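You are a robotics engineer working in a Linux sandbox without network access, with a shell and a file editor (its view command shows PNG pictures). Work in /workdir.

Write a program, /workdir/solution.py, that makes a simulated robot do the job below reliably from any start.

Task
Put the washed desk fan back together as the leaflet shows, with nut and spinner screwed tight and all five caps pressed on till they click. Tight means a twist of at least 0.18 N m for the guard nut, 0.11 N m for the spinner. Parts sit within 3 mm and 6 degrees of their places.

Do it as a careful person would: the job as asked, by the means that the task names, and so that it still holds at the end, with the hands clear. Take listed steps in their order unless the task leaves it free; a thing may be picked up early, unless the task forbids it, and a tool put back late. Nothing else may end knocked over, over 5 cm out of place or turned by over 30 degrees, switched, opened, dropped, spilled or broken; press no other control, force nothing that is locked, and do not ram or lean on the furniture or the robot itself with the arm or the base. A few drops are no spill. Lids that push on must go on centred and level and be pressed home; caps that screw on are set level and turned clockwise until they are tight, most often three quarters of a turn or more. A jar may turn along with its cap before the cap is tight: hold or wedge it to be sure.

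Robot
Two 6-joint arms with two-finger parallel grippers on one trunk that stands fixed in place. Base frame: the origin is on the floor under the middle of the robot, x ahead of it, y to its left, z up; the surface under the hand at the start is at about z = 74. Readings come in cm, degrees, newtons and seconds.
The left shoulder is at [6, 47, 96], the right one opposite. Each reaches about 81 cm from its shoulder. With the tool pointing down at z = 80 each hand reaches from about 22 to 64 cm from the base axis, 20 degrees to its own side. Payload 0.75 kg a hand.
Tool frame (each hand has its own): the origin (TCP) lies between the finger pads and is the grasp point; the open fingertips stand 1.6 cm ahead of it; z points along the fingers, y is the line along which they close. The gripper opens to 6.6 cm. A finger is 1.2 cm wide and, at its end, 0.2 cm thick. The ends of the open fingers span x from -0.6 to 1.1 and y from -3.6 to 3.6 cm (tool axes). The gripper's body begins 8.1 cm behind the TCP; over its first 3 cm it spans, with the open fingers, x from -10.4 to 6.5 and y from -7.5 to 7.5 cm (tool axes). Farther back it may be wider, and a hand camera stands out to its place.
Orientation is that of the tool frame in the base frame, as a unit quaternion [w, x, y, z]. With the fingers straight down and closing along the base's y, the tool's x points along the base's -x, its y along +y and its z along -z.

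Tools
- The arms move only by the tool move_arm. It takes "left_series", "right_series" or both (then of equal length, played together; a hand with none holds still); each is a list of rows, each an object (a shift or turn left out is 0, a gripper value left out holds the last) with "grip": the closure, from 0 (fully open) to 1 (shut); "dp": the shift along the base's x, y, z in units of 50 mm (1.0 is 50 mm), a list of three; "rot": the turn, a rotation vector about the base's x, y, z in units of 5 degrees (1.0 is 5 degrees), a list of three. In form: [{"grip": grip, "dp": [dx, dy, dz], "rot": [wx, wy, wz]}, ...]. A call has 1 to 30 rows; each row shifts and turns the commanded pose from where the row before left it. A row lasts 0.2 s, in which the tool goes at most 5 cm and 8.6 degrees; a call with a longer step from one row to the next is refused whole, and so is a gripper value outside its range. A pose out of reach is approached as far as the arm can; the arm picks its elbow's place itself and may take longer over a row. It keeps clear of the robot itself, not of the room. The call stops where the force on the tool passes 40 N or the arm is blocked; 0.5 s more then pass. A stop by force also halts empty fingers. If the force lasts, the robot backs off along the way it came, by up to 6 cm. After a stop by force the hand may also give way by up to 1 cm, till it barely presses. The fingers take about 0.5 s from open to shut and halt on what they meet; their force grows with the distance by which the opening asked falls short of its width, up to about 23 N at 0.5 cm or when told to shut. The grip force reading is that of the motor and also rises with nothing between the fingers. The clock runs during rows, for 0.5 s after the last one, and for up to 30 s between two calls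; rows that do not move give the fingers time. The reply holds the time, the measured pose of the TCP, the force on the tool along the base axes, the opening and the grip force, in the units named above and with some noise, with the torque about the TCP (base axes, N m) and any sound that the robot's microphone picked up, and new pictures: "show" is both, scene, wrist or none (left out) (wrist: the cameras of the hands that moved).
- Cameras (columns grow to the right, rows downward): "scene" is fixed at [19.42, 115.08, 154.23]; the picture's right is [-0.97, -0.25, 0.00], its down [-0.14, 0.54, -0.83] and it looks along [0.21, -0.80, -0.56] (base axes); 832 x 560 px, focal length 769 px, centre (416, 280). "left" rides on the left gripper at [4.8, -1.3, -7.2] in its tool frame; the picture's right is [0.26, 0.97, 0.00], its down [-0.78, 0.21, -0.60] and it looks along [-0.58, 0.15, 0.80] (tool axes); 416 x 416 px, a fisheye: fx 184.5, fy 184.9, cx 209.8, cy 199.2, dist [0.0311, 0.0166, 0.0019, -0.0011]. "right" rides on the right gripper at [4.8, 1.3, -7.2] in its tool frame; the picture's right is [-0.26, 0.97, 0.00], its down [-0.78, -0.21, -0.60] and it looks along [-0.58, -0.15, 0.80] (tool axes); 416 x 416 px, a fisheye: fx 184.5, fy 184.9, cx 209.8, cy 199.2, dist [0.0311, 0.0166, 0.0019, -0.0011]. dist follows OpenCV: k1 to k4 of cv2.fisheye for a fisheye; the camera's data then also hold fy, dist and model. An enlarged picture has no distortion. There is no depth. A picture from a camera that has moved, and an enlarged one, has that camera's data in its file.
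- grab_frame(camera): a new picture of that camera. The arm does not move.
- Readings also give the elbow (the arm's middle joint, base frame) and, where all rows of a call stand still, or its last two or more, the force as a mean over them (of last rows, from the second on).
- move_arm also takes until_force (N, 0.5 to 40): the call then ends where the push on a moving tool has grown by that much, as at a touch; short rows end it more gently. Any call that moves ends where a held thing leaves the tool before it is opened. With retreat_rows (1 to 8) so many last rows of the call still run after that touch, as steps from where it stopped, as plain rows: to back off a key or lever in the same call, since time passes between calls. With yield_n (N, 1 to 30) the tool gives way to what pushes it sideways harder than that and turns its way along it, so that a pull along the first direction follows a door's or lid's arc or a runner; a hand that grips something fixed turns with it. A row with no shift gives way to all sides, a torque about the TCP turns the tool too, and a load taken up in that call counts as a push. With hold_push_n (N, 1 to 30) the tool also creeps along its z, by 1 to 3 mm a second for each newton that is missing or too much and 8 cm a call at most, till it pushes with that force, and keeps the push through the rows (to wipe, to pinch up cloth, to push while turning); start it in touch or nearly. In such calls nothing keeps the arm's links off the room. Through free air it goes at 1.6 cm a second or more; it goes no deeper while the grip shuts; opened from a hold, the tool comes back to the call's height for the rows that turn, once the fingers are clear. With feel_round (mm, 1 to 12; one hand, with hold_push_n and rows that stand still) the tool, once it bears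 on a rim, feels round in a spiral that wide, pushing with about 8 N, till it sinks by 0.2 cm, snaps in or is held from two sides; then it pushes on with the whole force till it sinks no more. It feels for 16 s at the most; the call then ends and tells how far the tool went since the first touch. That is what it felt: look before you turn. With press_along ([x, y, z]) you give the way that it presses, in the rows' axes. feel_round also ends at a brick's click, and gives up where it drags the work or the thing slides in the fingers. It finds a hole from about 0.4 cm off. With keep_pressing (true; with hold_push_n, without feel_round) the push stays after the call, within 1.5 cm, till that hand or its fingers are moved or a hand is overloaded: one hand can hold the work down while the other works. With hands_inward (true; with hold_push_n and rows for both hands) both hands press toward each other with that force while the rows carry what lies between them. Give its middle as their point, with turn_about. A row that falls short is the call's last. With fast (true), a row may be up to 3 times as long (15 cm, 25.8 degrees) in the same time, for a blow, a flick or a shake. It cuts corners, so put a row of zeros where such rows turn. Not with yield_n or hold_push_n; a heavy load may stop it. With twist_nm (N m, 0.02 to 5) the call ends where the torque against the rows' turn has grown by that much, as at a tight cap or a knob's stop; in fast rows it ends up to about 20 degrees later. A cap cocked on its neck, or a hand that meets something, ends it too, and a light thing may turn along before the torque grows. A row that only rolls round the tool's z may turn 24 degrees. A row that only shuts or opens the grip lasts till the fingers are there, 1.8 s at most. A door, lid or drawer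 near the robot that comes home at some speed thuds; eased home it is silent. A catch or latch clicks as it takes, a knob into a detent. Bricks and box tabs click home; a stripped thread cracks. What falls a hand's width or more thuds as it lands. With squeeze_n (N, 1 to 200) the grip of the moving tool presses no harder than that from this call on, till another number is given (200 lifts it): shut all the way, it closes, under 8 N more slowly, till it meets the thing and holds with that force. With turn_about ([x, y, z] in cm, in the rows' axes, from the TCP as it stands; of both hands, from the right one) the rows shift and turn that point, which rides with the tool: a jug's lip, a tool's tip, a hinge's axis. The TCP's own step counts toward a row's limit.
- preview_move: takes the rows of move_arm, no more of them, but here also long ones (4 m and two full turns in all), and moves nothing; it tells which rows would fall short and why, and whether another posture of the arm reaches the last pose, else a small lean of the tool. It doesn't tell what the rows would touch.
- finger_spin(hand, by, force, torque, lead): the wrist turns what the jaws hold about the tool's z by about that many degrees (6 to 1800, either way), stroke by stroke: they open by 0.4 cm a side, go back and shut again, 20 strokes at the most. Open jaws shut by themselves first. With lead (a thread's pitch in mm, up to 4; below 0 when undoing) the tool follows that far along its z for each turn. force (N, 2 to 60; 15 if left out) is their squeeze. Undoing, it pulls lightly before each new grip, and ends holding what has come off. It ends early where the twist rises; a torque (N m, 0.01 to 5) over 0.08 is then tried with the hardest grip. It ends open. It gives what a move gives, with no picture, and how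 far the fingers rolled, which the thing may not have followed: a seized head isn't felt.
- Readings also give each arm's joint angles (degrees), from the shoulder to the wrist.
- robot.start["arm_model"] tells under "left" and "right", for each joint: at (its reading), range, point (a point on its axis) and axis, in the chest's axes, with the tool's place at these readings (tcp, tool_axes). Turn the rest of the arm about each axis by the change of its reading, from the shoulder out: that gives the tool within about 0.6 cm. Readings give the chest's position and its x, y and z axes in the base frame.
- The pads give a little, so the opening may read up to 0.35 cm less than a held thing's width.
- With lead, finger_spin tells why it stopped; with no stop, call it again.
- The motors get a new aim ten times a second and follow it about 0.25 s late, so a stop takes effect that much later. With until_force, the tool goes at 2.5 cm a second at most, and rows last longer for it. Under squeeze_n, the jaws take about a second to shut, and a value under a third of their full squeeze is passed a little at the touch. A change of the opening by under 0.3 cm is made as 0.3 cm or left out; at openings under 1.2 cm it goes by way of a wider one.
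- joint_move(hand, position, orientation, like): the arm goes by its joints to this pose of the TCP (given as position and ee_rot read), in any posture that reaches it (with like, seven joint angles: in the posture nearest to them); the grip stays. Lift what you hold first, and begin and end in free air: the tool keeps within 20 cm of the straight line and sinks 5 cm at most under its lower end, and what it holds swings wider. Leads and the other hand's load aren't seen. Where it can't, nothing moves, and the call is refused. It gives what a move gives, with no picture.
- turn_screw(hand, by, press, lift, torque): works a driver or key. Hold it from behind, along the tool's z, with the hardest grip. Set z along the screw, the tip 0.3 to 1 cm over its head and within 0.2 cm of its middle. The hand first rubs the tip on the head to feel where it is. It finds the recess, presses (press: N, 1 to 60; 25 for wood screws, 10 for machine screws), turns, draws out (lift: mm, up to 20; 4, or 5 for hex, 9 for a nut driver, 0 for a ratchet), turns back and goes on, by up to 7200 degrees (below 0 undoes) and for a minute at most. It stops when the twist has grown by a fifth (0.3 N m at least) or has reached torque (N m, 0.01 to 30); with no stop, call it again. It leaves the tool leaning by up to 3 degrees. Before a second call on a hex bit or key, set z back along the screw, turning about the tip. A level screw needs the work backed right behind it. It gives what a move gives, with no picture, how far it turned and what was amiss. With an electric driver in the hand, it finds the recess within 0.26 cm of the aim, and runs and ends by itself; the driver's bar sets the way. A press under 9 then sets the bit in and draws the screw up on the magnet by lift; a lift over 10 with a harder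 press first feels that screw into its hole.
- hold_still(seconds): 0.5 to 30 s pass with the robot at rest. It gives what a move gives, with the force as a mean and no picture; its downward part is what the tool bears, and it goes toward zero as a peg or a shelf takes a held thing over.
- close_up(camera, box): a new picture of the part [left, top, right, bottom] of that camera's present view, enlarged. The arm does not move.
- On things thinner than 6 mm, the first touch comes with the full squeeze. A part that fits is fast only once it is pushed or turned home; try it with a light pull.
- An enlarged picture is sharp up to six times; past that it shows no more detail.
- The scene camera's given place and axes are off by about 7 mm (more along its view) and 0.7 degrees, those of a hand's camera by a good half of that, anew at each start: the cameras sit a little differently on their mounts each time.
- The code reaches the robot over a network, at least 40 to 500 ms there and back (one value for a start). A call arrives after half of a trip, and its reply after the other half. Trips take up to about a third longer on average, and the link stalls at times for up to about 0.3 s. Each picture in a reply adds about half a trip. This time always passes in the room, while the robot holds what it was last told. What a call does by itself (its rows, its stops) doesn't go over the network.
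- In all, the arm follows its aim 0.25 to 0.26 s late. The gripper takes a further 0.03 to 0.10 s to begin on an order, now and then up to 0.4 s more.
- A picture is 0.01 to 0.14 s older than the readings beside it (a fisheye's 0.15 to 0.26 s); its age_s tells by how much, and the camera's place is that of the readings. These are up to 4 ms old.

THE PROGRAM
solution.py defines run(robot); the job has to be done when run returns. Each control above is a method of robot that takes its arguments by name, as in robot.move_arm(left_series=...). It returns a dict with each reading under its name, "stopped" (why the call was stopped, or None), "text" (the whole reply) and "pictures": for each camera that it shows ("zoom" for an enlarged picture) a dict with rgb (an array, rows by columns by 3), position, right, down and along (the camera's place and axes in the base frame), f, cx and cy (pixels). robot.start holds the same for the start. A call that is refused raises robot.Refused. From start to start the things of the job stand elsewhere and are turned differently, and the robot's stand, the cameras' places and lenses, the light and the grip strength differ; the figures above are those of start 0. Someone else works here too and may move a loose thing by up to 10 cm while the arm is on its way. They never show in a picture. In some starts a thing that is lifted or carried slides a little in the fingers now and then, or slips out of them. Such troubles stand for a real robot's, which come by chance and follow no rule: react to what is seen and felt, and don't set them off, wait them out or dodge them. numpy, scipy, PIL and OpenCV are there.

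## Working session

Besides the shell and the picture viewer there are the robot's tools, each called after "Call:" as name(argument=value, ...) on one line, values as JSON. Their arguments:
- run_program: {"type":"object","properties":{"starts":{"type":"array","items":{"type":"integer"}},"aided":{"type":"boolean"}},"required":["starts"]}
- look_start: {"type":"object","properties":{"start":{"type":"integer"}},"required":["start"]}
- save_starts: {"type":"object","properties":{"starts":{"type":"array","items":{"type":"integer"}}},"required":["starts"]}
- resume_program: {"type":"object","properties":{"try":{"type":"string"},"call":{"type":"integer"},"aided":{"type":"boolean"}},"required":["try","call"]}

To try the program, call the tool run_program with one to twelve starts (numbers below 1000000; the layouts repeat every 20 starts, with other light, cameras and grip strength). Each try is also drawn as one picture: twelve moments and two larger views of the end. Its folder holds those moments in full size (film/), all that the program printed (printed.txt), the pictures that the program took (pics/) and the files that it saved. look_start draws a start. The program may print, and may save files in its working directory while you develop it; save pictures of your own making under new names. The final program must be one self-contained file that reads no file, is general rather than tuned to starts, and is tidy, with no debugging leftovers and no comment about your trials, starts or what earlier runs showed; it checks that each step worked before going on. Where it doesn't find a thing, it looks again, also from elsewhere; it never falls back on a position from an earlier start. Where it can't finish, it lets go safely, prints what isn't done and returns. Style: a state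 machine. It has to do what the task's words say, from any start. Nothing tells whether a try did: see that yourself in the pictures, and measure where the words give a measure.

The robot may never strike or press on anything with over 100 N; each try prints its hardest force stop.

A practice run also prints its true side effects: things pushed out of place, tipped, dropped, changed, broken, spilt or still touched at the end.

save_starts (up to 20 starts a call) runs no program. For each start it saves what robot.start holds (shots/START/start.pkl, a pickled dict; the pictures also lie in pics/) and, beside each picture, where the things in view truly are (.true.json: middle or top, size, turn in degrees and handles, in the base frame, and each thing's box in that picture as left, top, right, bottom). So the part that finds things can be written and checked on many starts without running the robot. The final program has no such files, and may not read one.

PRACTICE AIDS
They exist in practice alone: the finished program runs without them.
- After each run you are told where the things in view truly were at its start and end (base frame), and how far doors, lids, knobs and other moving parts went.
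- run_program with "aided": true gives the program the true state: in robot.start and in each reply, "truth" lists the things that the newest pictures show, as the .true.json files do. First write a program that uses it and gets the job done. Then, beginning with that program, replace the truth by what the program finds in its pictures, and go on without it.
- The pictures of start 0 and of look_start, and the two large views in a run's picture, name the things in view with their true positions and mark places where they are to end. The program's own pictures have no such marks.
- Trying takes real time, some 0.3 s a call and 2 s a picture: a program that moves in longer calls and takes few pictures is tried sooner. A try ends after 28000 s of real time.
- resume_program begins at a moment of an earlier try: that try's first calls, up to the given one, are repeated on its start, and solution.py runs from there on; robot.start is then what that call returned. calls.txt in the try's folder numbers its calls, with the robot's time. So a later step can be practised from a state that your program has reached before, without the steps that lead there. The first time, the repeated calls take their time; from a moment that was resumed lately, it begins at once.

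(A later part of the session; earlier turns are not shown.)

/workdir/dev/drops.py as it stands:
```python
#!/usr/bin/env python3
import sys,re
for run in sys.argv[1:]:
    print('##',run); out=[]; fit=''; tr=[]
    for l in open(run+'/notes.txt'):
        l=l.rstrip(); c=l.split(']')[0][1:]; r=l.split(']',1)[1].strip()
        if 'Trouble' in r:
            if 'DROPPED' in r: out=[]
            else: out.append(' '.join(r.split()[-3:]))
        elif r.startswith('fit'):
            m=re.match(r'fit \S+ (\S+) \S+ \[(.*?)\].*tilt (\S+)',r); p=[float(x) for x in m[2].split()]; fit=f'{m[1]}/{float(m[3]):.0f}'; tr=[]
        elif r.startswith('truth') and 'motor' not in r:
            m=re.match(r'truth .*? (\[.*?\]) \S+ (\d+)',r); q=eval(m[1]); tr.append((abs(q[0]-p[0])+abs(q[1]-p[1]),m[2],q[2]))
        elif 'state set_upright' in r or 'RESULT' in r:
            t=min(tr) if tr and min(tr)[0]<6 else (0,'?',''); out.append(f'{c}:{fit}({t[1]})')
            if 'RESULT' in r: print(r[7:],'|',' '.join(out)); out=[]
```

Call:
run_program(starts=[1,4,8,13,6,17], aided=true)

```text
start 1: the program ran to its end; ended at 2575 s after 1287 calls; force stops 0; side effects: none; picture: runs/029_start1/film.png
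truly, at the start (base frame, cm): fan motor middle [48.7, 4.8, 82.0], turned -97.0 degrees; rear guard middle [55.2, 28.8, 76.9], turned -89.0 degrees; fan rotor middle [38.1, 34.2, 75.8], turned -89.0 degrees; front guard middle [57.3, -19.8, 76.7], turned -92.0 degrees; guard nut middle [40.3, 21.9, 75.1], turned -89.0 degrees; spinner middle [43.6, -12.7, 75.2], turned -92.0 degrees; centre cap middle [37.1, -13.5, 75.1], turned -92.0 degrees; locking cap middle [43.3, -20.7, 75.1], turned -92.0 degrees; locking cap middle [43.0, -26.7, 75.1], turned -92.0 degrees; locking cap middle [37.3, -20.5, 75.1], turned -92.0 degrees; locking cap middle [37.0, -26.5, 75.1], turned -92.0 degrees; guard tray middle [49.7, -21.5, 74.7], turned -92.0 degrees; rotor tray middle [47.6, 31.1, 74.7], turned -89.0 degrees
truly, at the end (base frame, cm): fan motor middle [37.0, -1.1, 82.0], turned -120.0 degrees; rear guard middle [36.6, -1.5, 86.7], turned -109.0 degrees; fan rotor middle [36.5, -1.5, 87.5], turned -139.0 degrees; front guard middle [36.4, -1.8, 90.2], turned -19.0 degrees; guard nut middle [40.6, 20.5, 75.1], turned 94.0 degrees; spinner middle [35.8, -6.8, 85.4], turned -56.0 degrees; centre cap middle [50.0, 5.3, 74.7], turned -145.0 degrees; locking cap middle [41.6, -14.6, 75.1], turned -74.0 degrees; locking cap middle [43.4, -27.5, 75.1], turned -92.0 degrees; locking cap middle [37.6, -21.3, 75.1], turned -92.0 degrees; locking cap middle [37.4, -27.2, 75.1], turned -92.0 degrees; rotor tray middle [47.6, 31.2, 74.7], turned -89.0 degrees; polish tin middle [40.0, -70.0, 75.6], turned -90.0 degrees; steel wool box middle [49.0, -69.0, 76.0], turned -93.0 degrees; guard tray middle [50.2, -22.3, 74.7], turned -92.0 degrees; desk fan leaflet middle [82.0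, 6.6, 87.3], turned -94.0 degrees

start 4: the program ran to its end; ended at 2385 s after 1166 calls; force stops 0; side effects: none; picture: runs/029_start4/film.png
truly, at the start (base frame, cm): fan motor middle [48.4, 6.6, 82.0], turned -93.0 degrees; rear guard middle [56.2, 29.2, 76.9], turned -87.0 degrees; fan rotor middle [38.9, 34.2, 75.8], turned -87.0 degrees; front guard middle [55.0, -20.0, 76.7], turned -86.0 degrees; guard nut middle [41.5, 22.0, 75.1], turned -87.0 degrees; spinner middle [40.5, -14.6, 75.2], turned -86.0 degrees; centre cap middle [34.1, -16.1, 75.1], turned -86.0 degrees; locking cap middle [41.1, -22.6, 75.1], turned -86.0 degrees; locking cap middle [41.5, -28.6, 75.1], turned -86.0 degrees; locking cap middle [35.1, -23.0, 75.1], turned -86.0 degrees; locking cap middle [35.6, -29.0, 75.1], turned -86.0 degrees; rotor tray middle [48.6, 31.3, 74.7], turned -87.0 degrees; guard tray middle [47.6, -22.6, 74.7], turned -86.0 degrees
truly, at the end (base frame, cm): fan motor middle [35.5, -2.7, 82.0], turned -122.0 degrees; rear guard middle [35.5, -2.7, 86.5], turned -121.0 degrees; fan rotor middle [34.9, -2.9, 87.5], turned -168.0 degrees; front guard middle [42.4, -23.6, 76.9], turned 175.0 degrees; guard nut middle [36.6, 1.2, 85.3], turned -124.0 degrees; spinner middle [40.1, -15.5, 75.2], turned 155.0 degrees; centre cap middle [34.1, -16.1, 75.1], turned -86.0 degrees; locking cap middle [41.4, -27.6, 75.2], turned -81.0 degrees; locking cap middle [41.6, -29.2, 75.1], turned -83.0 degrees; locking cap middle [35.1, -23.0, 75.1], turned -86.0 degrees; locking cap middle [35.6, -29.0, 75.1], turned -86.0 degrees; rotor tray middle [48.6, 31.3, 74.7], turned -87.0 degrees; polish tin middle [40.0, -70.0, 75.6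], turned -90.0 degrees; steel wool box middle [49.0, -69.0, 76.0], turned -93.0 degrees; guard tray middle [47.6, -22.6, 74.7], turned -86.0 degrees; soap box middle [58.0, -69.0, 75.7], turned -86.0 degrees

start 8: the program ran to its end; ended at 2725 s after 1135 calls; force stops 0; side effects: none; picture: runs/029_start8/film.png
truly, at the start (base frame, cm): fan motor middle [43.2, 2.3, 82.0], turned -91.0 degrees; rear guard middle [51.3, 24.5, 76.9], turned -92.0 degrees; fan rotor middle [34.5, 30.9, 75.8], turned -92.0 degrees; front guard middle [51.3, -22.7, 76.7], turned -88.0 degrees; guard nut middle [36.1, 18.5, 75.1], turned -92.0 degrees; spinner middle [37.1, -16.7, 75.2], turned -88.0 degrees; centre cap middle [30.6, -18.0, 75.1], turned -88.0 degrees; locking cap middle [37.4, -24.7, 75.1], turned -88.0 degrees; locking cap middle [37.6, -30.7, 75.1], turned -88.0 degrees; locking cap middle [31.4, -25.0, 75.1], turned -88.0 degrees; locking cap middle [31.6, -31.0, 75.1], turned -88.0 degrees; rotor tray middle [43.9, 27.2, 74.7], turned -92.0 degrees; guard tray middle [43.9, -25.0, 74.7], turned -88.0 degrees
truly, at the end (base frame, cm): fan motor middle [33.1, -2.3, 82.0], turned -121.0 degrees; rear guard middle [33.1, -2.2, 86.5], turned -119.0 degrees; fan rotor middle [34.5, 30.9, 75.8], turned -92.0 degrees; front guard middle [44.8, -15.4, 77.5], turned -128.0 degrees; centre cap middle [32.2, -13.3, 75.7], turned 71.0 degrees; locking cap middle [37.6, -24.0, 75.1], turned -84.0 degrees; locking cap middle [37.6, -30.7, 75.1], turned -88.0 degrees; locking cap middle [31.4, -25.0, 75.1], turned -88.0 degrees; locking cap middle [31.6, -31.0, 75.1], turned -88.0 degrees; rotor tray middle [43.9, 27.2, 74.7], turned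 -92.0 degrees; guard tray middle [43.9, -25.0, 74.7], turned -88.0 degrees; steel wool box middle [44.0, -74.0, 76.0], turned -93.0 degrees; polish tin middle [35.0, -75.0, 75.6], turned -90.0 degrees; orange cloth middle [66.3, -57.0, 76.6], its own corners [[73.7, -60.7, 74.3], [65.4, -52.3, 74.3], [56.6, -51.5, 74.3], [66.2, -69.4, 74.3]], 28% lying open

start 13: the program ran to its end; ended at 2244 s after 938 calls; force stops 0; side effects: none; picture: runs/029_start13/film.png
truly, at the start (base frame, cm): fan motor middle [54.0, 0.2, 82.0], turned -72.0 degrees; rear guard middle [61.2, 23.3, 76.9], turned -93.0 degrees; fan rotor middle [44.5, 29.9, 75.8], turned -93.0 degrees; front guard middle [62.3, -22.9, 76.7], turned -90.0 degrees; guard nut middle [45.9, 17.5, 75.1], turned -93.0 degrees; spinner middle [48.2, -16.5, 75.2], turned -90.0 degrees; centre cap middle [41.7, -17.6, 75.1], turned -90.0 degrees; locking cap middle [48.3, -24.5, 75.1], turned -90.0 degrees; locking cap middle [48.3, -30.5, 75.1], turned -90.0 degrees; locking cap middle [42.3, -24.6, 75.1], turned -90.0 degrees; locking cap middle [42.3, -30.6, 75.1], turned -90.0 degrees
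truly, at the end (base frame, cm): fan motor middle [40.1, -4.3, 82.0], turned -40.0 degrees; rear guard middle [40.1, -4.3, 86.5], turned -131.0 degrees; fan rotor middle [39.9, -3.8, 87.5], turned 106.0 degrees; front guard middle [52.4, -25.9, 76.8], turned 117.0 degrees; guard nut middle [46.1, 17.5, 75.1], turned -121.0 degrees; spinner middle [43.5, 0.6, 86.1], turned -176.0 degrees; centre cap middle [41.6, -18.4, 75.1], turned -95.0 degrees; locking cap middle [48.1, -24.5, 75.1], turned -91.0 degrees; locking cap middle [47.8, -34.9, 75.1], turned -84.0 degrees; locking cap middle [42.3, -24.5, 75.1], turned -90.0 degrees; locking cap middle [39.8, -33.6, 75.1], turned -99.0 degrees; rotor tray middle [53.9, 26.1, 74.7], turned -93.0 degrees; guard tray middle [54.8, -25.0, 74.7], turned -90.0 degrees; polish tin middle [45.0, -75.0, 75.6], turned -90.0 degrees; steel wool box middle [54.0, -74.0, 76.0], turned -93.0 degrees

start 6: the program ran to its end; ended at 1866 s after 862 calls; force stops 1, the hardest at 41 N; side effects: none; picture: runs/029_start6/film.png
truly, at the start (base frame, cm): fan motor middle [44.9, -3.5, 82.0], turned -89.0 degrees; rear guard middle [49.5, 18.7, 76.9], turned -89.0 degrees; fan rotor middle [32.4, 24.2, 75.8], turned -89.0 degrees; front guard middle [49.4, -27.0, 76.7], turned -89.0 degrees; guard nut middle [34.6, 11.9, 75.1], turned -89.0 degrees; spinner middle [35.3, -20.6, 75.2], turned -89.0 degrees; centre cap middle [28.8, -21.7, 75.1], turned -89.0 degrees; locking cap middle [35.4, -28.6, 75.1], turned -89.0 degrees; locking cap middle [35.5, -34.6, 75.1], turned -89.0 degrees; locking cap middle [29.4, -28.6, 75.1], turned -89.0 degrees; locking cap middle [29.5, -34.6, 75.1], turned -89.0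 degrees; rotor tray middle [42.0, 21.0, 74.7], turned -89.0 degrees; guard tray middle [41.9, -29.0, 74.7], turned -89.0 degrees; orange cloth middle [66.3, -62.0, 76.6], its own corners [[73.7, -65.7, 74.3], [65.4, -57.3, 74.3], [56.6, -56.5, 74.3], [66.2, -74.4, 74.3]], 28% lying open
truly, at the end (base frame, cm): fan motor middle [34.6, -3.7, 82.0], turned -123.0 degrees; rear guard middle [34.7, -3.7, 86.5], turned -33.0 degrees; fan rotor middle [34.0, -3.7, 87.5], turned 174.0 degrees; front guard middle [34.7, -3.6, 89.9], turned -33.0 degrees; guard nut middle [35.2, 13.3, 75.1], turned -79.0 degrees; spinner middle [35.4, -20.7, 75.2], turned -129.0 degrees; centre cap middle [30.1, -20.1, 75.1], turned -169.0 degrees; locking cap middle [53.6, -13.0, 74.7], turned 6.0 degrees; locking cap middle [36.2, -33.7, 75.1], turned -91.0 degrees; locking cap middle [30.3, -27.6, 75.1], turned -91.0 degrees; locking cap middle [30.2, -33.7, 75.1], turned -91.0 degrees; guard tray middle [42.8, -28.3, 74.7], turned -91.0 degrees; rotor tray middle [42.0, 21.1, 74.7], turned -89.0 degrees

start 17: the program ran to its end; ended at 2675 s after 1178 calls; force stops 0; side effects: none; picture: runs/029_start17/film.png
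truly, at the start (base frame, cm): fan motor middle [44.7, -10.0, 82.0], turned -112.0 degrees; rear guard middle [50.8, 14.7, 76.9], turned -90.0 degrees; fan rotor middle [33.8, 20.4, 75.8], turned -90.0 degrees; front guard middle [50.7, -34.3, 76.7], turned -94.0 degrees; guard nut middle [35.9, 8.1, 75.1], turned -90.0 degrees; spinner middle [37.2, -26.9, 75.2], turned -94.0 degrees; centre cap middle [30.7, -27.5, 75.1], turned -94.0 degrees; locking cap middle [36.7, -34.9, 75.1], turned -94.0 degrees; locking cap middle [36.3, -40.9, 75.1], turned -94.0 degrees; locking cap middle [30.7, -34.5, 75.1], turned -94.0 degrees; locking cap middle [30.3, -40.5, 75.1], turned -94.0 degrees; guard tray middle [43.1, -35.8, 74.7], turned -94.0 degrees; rotor tray middle [43.3, 17.2, 74.7], turned -90.0 degrees
truly, at the end (base frame, cm): fan motor middle [31.1, -4.0, 82.0], turned -119.0 degrees; rear guard middle [30.9, -4.4, 86.7], turned -117.0 degrees; fan rotor middle [31.1, -4.6, 87.5], turned -85.0 degrees; front guard middle [42.5, -18.7, 76.4], turned 100.0 degrees; guard nut middle [33.9, 9.7, 75.1], turned -26.0 degrees; spinner middle [34.5, -10.0, 86.2], turned -107.0 degrees; centre cap middle [30.7, -27.5, 75.1], turned -94.0 degrees; locking cap middle [36.7, -34.9, 75.1], turned -94.0 degrees; locking cap middle [36.3, -40.9, 75.1], turned -94.0 degrees; locking cap middle [30.7, -34.5, 75.1], turned -94.0 degrees; locking cap middle [30.3, -40.5, 75.1], turned -94.0 degrees; guard tray middle [43.1, -35.8, 74.7], turned -94.0 degrees; rotor tray middle [43.3, 17.1, 74.7], turned -90.0 degrees; orange cloth middle [66.3, -67.0, 76.6], its own corners [[73.7, -70.7, 74.3], [65.4, -62.3, 74.3], [56.6, -61.5, 74.3], [66.2, -79.4, 74.3]], 28% lying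 open
```

```bash
cd /workdir; dev/drops.py runs/029*
```

```text
## runs/029_start1
rear guard 0.87 from 122 take 2 | 179:0.79/28(28) 214:0.85/0(0)
guard nut 0.37 from 277 done 7 | 395:0.72/68(?) out of reach 511:0.74/66(?) out of reach 541:0.76/96(?) out of reach 545:0.76/96(?)
rotor 0.83 from 560 take 1 | 583:0.76/0(0)
spinner 0.73 from 654 done 7 | 698:0.75/74(?) out of reach 727:0.71/54(?) out of reach 762:0.75/69(?) out of reach 765:0.75/69(?)
front guard 0.54 from 782 take 1 | 808:0.77/5(5)
locking cap 0.69 from 1113 take 1 | 1139:0.93/0(?)
centre cap 0.84 from 1155 take 6 | 1179:0.64/61(?) where it was 1209:0.71/85(?) the centre cap 1250:0.89/24(24) 1287:0.72/0(0)
## runs/029_start13
rear guard 0.32 from 124 take 1 | 149:0.85/0(0)
guard nut 0.31 from 288 take 2 | 311:0.79/25(25) 353:0.71/0(0)
rotor 0.49 from 371 take 1 | 395:0.87/0(0)
spinner 0.88 from 457 done 7 | 548:0.74/56(?) out of reach 591:0.73/52(?) out of reach 618:0.67/58(?) out of reach 621:0.67/58(?)
front guard 0.83 from 639 done 7 | 691:0.6/4(176) the front guard 743:0.6/4(176) the front guard 776:0.62/4(176) the front guard 789:0.51/4(176)
locking cap 0.36 from 834 take 2 | 860:0.96/0(?)
## runs/029_start17
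rear guard 0.59 from 125 take 2 | 150:0.8/17(17) 185:0.82/0(0)
guard nut 0.49 from 248 done 7 | 305:0.68/95(?) where it was 337:0.76/88(?) arm fell short 363:0.78/87(?) arm fell short 369:0.78/87(?)
rotor 0.33 from 388 take 1 | 411:0.79/0(0)
spinner 0.7 from 470 take 1 | 483:0.71/1(?)
front guard 0.8 from 501 done 6 | to be found to be found to be found to be found to be found 1010:0.35/48(?)
## runs/029_start4
rear guard 0.72 from 121 take 1 | 146:0.88/0(0)
guard nut 0.72 from 206 done 7 | 257:0.8/106(?) out of reach 303:0.7/76(?) out of reach 365:0.77/76(?) out of reach 368:0.77/76(?)
rotor 0.7 from 386 take 2 | 409:0.9/6(6) 441:0.87/0(0)
spinner 0.31 from 495 take 1 | 524:0.96/0(180)
front guard 0.8 from 542 done 6 | to be found to be found to be found to be found to be found 993:0.34/56(?)
## runs/029_start6
rear guard 0.83 from 124 take 2 | 149:0.82/8(8) 184:0.89/0(0)
guard nut 0.39 from 244 take 3 | 267:0.65/114(?) out of reach 311:0.68/0(0)
rotor 0.63 from 328 take 1 | 352:0.77/1(1)
spinner 0.49 from 407 take 6 | 446:0.92/126(126) 511:0.66/85(85) the measured one 557:0.76/95(85) 617:0.78/85(85) 657:0.91/0(0)
front guard 0.36 from 676 take 1 | 701:0.83/3(3)
locking cap 0.74 from 767 take 1 | 790:0.87/0(?)
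centre cap 0.68 from 807 take 2 | 829:0.85/10(10) 862:0.97/0(0)
## runs/029_start8
rear guard 0.55 from 122 take 2 | 147:0.85/6(6) 181:0.86/0(0)
guard nut 0.75 from 249 done 6 | to be found to be found to be found to be found to be found 583:0.43/104(?)
spinner 0.76 from 679 done 7 | 810:0.69/88(?) out of reach 832:0.69/55(?) out of reach 951:0.68/80(?) out of reach 954:0.68/80(?)
front guard 0.52 from 971 take 1 | 996:0.83/4(4)
locking cap 0.37 from 1013 take 1 | 1039:0.91/0(?)
centre cap 0.55 from 1062 done 7 | 1085:0.92/159(159) out of reach 1106:0.95/159(159) arm fell short 1132:0.92/159(159) out of reach 1135:0.92/159(159)
```

```bash
cd /workdir/dev; wc -l p*.py; cat mk.py; ls /workdir/runs | tail -20
```

```text
  107 p1_geom.py
  397 p2_vision.py
  231 p3_arm.py
  321 p4_parts.py
  189 p5_eye.py
  255 p6_hand.py
  517 p7_job.py
   13 pr.py
 2030 total
#!/usr/bin/env python3
"""mk.py [state.pkl [state name]] -> dev build"""
import os,sys,glob,base64,zlib,py_compile
parts=sorted(glob.glob('/workdir/dev/p[1-9]_*.py'))
src=[open(f).read() for f in parts]
blob=base64.b64encode(zlib.compress(open(sys.argv[1],'rb').read())).decode() if len(sys.argv)>1 else ''
s=''.join(src[:4])+open('/workdir/dev/logw.py').read()+f'BLOB={blob!r}\nFORCE={sys.argv[2] if len(sys.argv)>2 else None!r}\nSTOP={os.environ.get("STOP")}\nPATCH={os.environ.get("PATCH","")!r}\n'+''.join(src[4:])+(open(os.environ['EXP']).read() if 'EXP' in os.environ else '')
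open('/workdir/solution.py','w').write(s); py_compile.compile('/workdir/solution.py',doraise=True); print('built',len(s))
026_start86
026_start90
026_start91
026_start93
026_start96
026_start98
027_start60
027_start82
027_start91
027_start93
028_start1
028_start13
028_start4
028_start8
029_start1
029_start13
029_start17
029_start4
029_start6
029_start8
```

```bash
cd /workdir/dev; cat p5_eye.py
```

```text
# ---------------------------------------------------------------- looking

EASY_STRETCH = 53.0


class Eye:
    """The camera on one hand; seat is its pose there. Other poses are given in the room."""

    def __init__(self, arm):
        self.arm, self.link, self.seat = arm, arm.link, arm.mount
        self.lens = View(self.link.readings["pictures"][arm.side])

    def picture(self):
        self.link.rest()
        return self.link.call("grab_frame", camera=self.arm.side)["pictures"][self.arm.side]

    def find_seat(self):
        """See by the fingers in its picture where the camera truly sits. Returns whether they were clear to see."""
        views, outline = [View(self.picture())], partial(fingers_outline, self.arm.opening)
        guesses = [self.seat.shifted(by).inv() for by in box(*[(-0.7, 0, 0.7)] * 3)]
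        fit = max((Fit(views, outline, guess, [0.3] * 6) for guess in guesses), key=lambda one: one.share)
        note('seat', fit.share, fit.pose.inv().p - self.seat.p)  #dev
        if fit.share < 0.85:
            return False
        self.arm.mount = self.seat = fit.pose.inv()
        return True

    def view(self, picture, behind=()):
        """The picture without what lies behind the fingers and these other convex pieces in the tool's axes."""
        view = View(picture)
        for piece in [*hand_pieces(self.arm.opening)[:4], *behind]:
            view.hide(self.arm.mount.inv()(piece))
        return view

    def wide(self, behind=()):
        return self.view(self.picture(), behind)

    def close(self, points, margin=0.12, behind=()):
        """An enlarged picture that takes in these points."""
        self.link.rest()
        seen = self.arm.camera.inv()(points)
        flat = np.clip(seen[:, :2] / np.maximum(seen[:, 2:], 0.1), -1.8, 1.8)
        middle, half = (flat.min(0) + flat.max(0)) / 2, max(np.ptp(flat, axis=0).max() * (0.5 + margin), 0.19)
        corners = self.lens.project(box(middle[0] + [-half, half], middle[1] + [-half, half], [1])) + 0.5
        frame = [corners[:2, 0].max(), corners[::2, 1].max(), corners[2:, 0].min(), corners[1::2, 1].min()]
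        size = len(self.lens.rgb)
        low = np.clip(frame[:2], 0, size - 30)
        frame = np.r_[low, np.clip(frame[2:], low + 30, size)]
        reply = self.link.call("close_up", camera=self.arm.side, box=frame.tolist())
        return self.view(reply["pictures"]["zoom"], behind)

    def viewpoint(self, point, distance, swing=0.0, lean=10.0):
        """A pose of the hand from which the camera sees point past the fingers."""
        chain, past_fingers = self.arm.chain, 12
        outward = heading(point - chain.shoulder)
        place = point - distance * hand_axes(outward + swing, lean + past_fingers)[:, 2]
        while True:
            axes = hand_axes(heading(point - place), angle_between(point - place, -UP) - past_fingers)
            pose = Pose(axes, place - axes @ self.arm.mount.p)
            if chain.stretch(pose) < EASY_STRETCH:
                return pose
            place = place - unit(chain.to_wrist(pose) * [1, 1, 0.3])

    def extent(self, outline, place):
        return place(outline(place.inv()(self.arm.camera.p)).edges()[0])

    def fit(self, views, outline, guess, slack, yaws=(0,)):
        """The best fit from these turns of the guess; its place and upright are its pose in the room."""
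        camera = self.arm.camera
        best = max((Fit(views, outline, camera.inv() @ guess @ Pose(turn_z(yaw)), slack) for yaw in yaws),
                   key=lambda fit: fit.share)
        best.place = camera @ best.pose
        best.upright = best.place.levelled(best.edges[0].mean(0))
        trace(self, views, outline, guess, best)  #dev
        return best

    def sight(self, outline, guess, slack, behind=(), least=0.5):
        """The fit of a body that is near the guess, or None."""
        points = self.extent(outline, guess)
        views = [self.wide(behind)] if np.ptp(points[:, 0]) > 10 else []
        views.append(self.close(points, behind=behind))
        fit = self.fit(views, outline, guess, slack)
        if fit.share < 0.7:
            rough = self.fit(views, outline, guess, np.multiply(slack, 3))
            fit = max(fit, self.fit(views, outline, rough.place, slack), key=lambda one: one.share + 0.05 * (one is fit))
        return fit if fit.share > least and fit.count > 25 else None

    def recognise(self, part, wide, guess):
        """Fit a part whose place is known roughly, and whose turn not at all."""
        views = [wide, self.close(self.extent(part.outline, guess), 0.12 if part.key else 0.3)]
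        if not part.key:
            fit = self.fit(views, part.outline, guess, [0.4, 0.4, 0.05, 0.3, 0.3, 0])
            return self.fit(views[1:], part.outline, fit.place, [0.1, 0.1, 0.1, 0.3, 0.3, 0])
        fit = self.fit(views[:1], part.outline, guess, [1.2, 1.2, 1.5, 4, 4, 12], (0, 30, 60))
        fit = self.fit(views, part.outline, fit.place, [0.5, 0.5, 0.8, 3, 3, 5], np.arange(7) * 90 / 7)
        fit = self.fit(views, part.outline, fit.place, [0.1, 0.1, 0.05, 0.3, 0.3, 1], (0, fit.best_turn()))
        return self.fit(views, part.outline, fit.place, [0.2, 0.2, 0.4, 2, 2, 2])

    def either_way_up(self, part, views, guesses, slack):
        """The fit from one of these guesses, or from one turned over, that explains the most edges, or None."""
        flip = Pose().turned(np.diag([1, -1, -1]), UP * part.height / 2)
        guesses = [*guesses, *(guess @ flip for guess in guesses)]
        fits = [self.fit(views, part.outline, guess, slack) for guess in guesses if part.small or guess.tilt <= 90]
        fit = max(fits, key=lambda one: (one.share - 0.4) * one.count)
        fit = self.fit(views, part.outline, fit.place, slack, (0, fit.best_turn()) if part.key else (0,))
        return fit if fit.share > (0.57 if part.key else 0.64) and fit.count > 40 else None

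    def recognise_fallen(self, part, place):
        """The fit of a part that lies near this place, in whatever way, or None."""
        middle, camera, size = place + UP * part.height / 2, self.arm.camera, max(part.width, part.radius)
        view = self.close(middle + box(*[(-size / 2, size / 2)] * 3), 0.4)
        search = RimSearch(view, part.outline)
        guesses = [camera @ pose for pose in search.poses(camera.inv()(middle), 0.3 * search.size)]
        return self.either_way_up(part, [view], guesses, [*[0.05 * search.size] * 3, 4, 4, 6 if part.key else 0])

    def confirm(self, part, place):
        """The fit of a fallen part that was seen at this pose from elsewhere, or None."""
        middle = UP * part.height / 2
        fit = self.either_way_up(part, [self.close(self.extent(part.outline, place), 0.2)], [place],
                                 [0.3, 0.3, 0.3, 6, 6, 3 if part.key else 0])
        alike = fit and norm(fit.place(middle) - place(middle)) < 1.2 and abs(fit.place.axis @ place.axis) > 0.9
        return fit if alike else None

    def spots(self, part, wide, above=0.0):
        """Where a picture suggests that this part lies, this far above its floor, the likeliest place first."""
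        sign, floor = part.sign, part.floor + above
        places, scores = Plan(wide, self.arm.camera, floor + sign.level).spots(sign.cue, sign.inner, sign.outer)
        return list(places[scores > sign.clear][:6] + UP * floor)

    def find(self, kinds, last=None):
        """The fit of a thing of one of these kinds that lies where it was seen last or anywhere in view, or None."""
        wide = self.wide()
        for part in kinds:
            for place in ([last.p] if last else []) + self.spots(part, wide):
                fit = self.recognise(part, wide, Pose(p=place))
                if fit.share > 0.62 and fit.count > 40 and fit.place.tilt < 15 and abs(fit.place.p[2] - place[2]) < 3:
                    return fit
        return None


class Calibration:
    """Finds each arm's joint offsets and the turn of its camera from parts seen from several postures."""

    SPREAD = np.array([1.5, 0.5, 0.5, 3, 1.5, 2.5, 0.3, 0.3, 0.3])

    def __init__(self, arms):
        self.arms, self.landmarks, self.sightings = arms, [], []

    def add(self, arm, fit):
        near = [i for i, mark in enumerate(self.landmarks) if norm(mark.p - fit.place.p) < 6]
        if not near:
            self.landmarks.append(fit.place.levelled())
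        index = near[0] if near else len(self.landmarks) - 1
        seen = arm.camera.inv() @ fit.place.squared_with(self.landmarks[index])
        self.sightings.append((self.arms.index(arm), index, arm.q, seen, np.hypot(fit.doubt, [0.04] * 3 + [0.15] * 3)))

    def unpack(self, x):
        of_arms, of_landmarks = x[:18].reshape(2, 9), x[18:].reshape(-1, 4)
        mounts = [Pose(turn(np.radians(v[6:]))) @ arm.eye.seat for arm, v in zip(self.arms, of_arms)]
        marks = [Pose(mark.R @ turn_z(v[3]), mark.p + v[:3]) for mark, v in zip(self.landmarks, of_landmarks)]
        return of_arms[:, :6], mounts, marks

    def errors(self, x):
        """How far each sighting lies off its landmark, in units of its doubt."""
        offsets, mounts, marks = self.unpack(x)
        errors = []
        for a, index, q, seen, doubt in self.sightings:
            error = marks[index].inv() @ self.arms[a].chain.pose(q + offsets[a]) @ mounts[a] @ seen
            errors.append(np.r_[error.p, np.degrees(rotvec(error.R))] / doubt)
        return errors

    def misfit(self, x):
        heights = np.array([mark.p[2] for mark in self.landmarks]) + x[20::4] - TABLE - TRAY_FLOOR / 2
        return np.concatenate([x / np.r_[self.SPREAD, self.SPREAD, [10] * (len(x) - 18)], heights / 0.5, *self.errors(x)])

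    def solve(self):
        """Correct the arms. Returns where the newest sighting lies, and how many of that arm's sightings agree."""
        x = np.zeros(18 + 4 * len(self.landmarks))
        for loss in ("soft_l1", "cauchy"):
            x = least_squares(self.misfit, x, loss=loss, f_scale=2.0, max_nfev=25).x
        for arm, offset, mount in zip(self.arms, *self.unpack(x)[:2]):
            arm.offset, arm.mount = offset, mount
        note('calib', x[:9], x[9:18], 'res', np.linalg.norm(self.errors(x), axis=1).round(1))  #dev
        a, _, q, seen, _ = self.sightings[-1]
        arm = self.arms[a]
        agreeing = sum(sighting[0] == a and norm(error) < 6 for sighting, error in zip(self.sightings, self.errors(x)))
        return (arm.chain.pose(q + arm.offset) @ arm.mount @ seen).levelled(), agreeing
```

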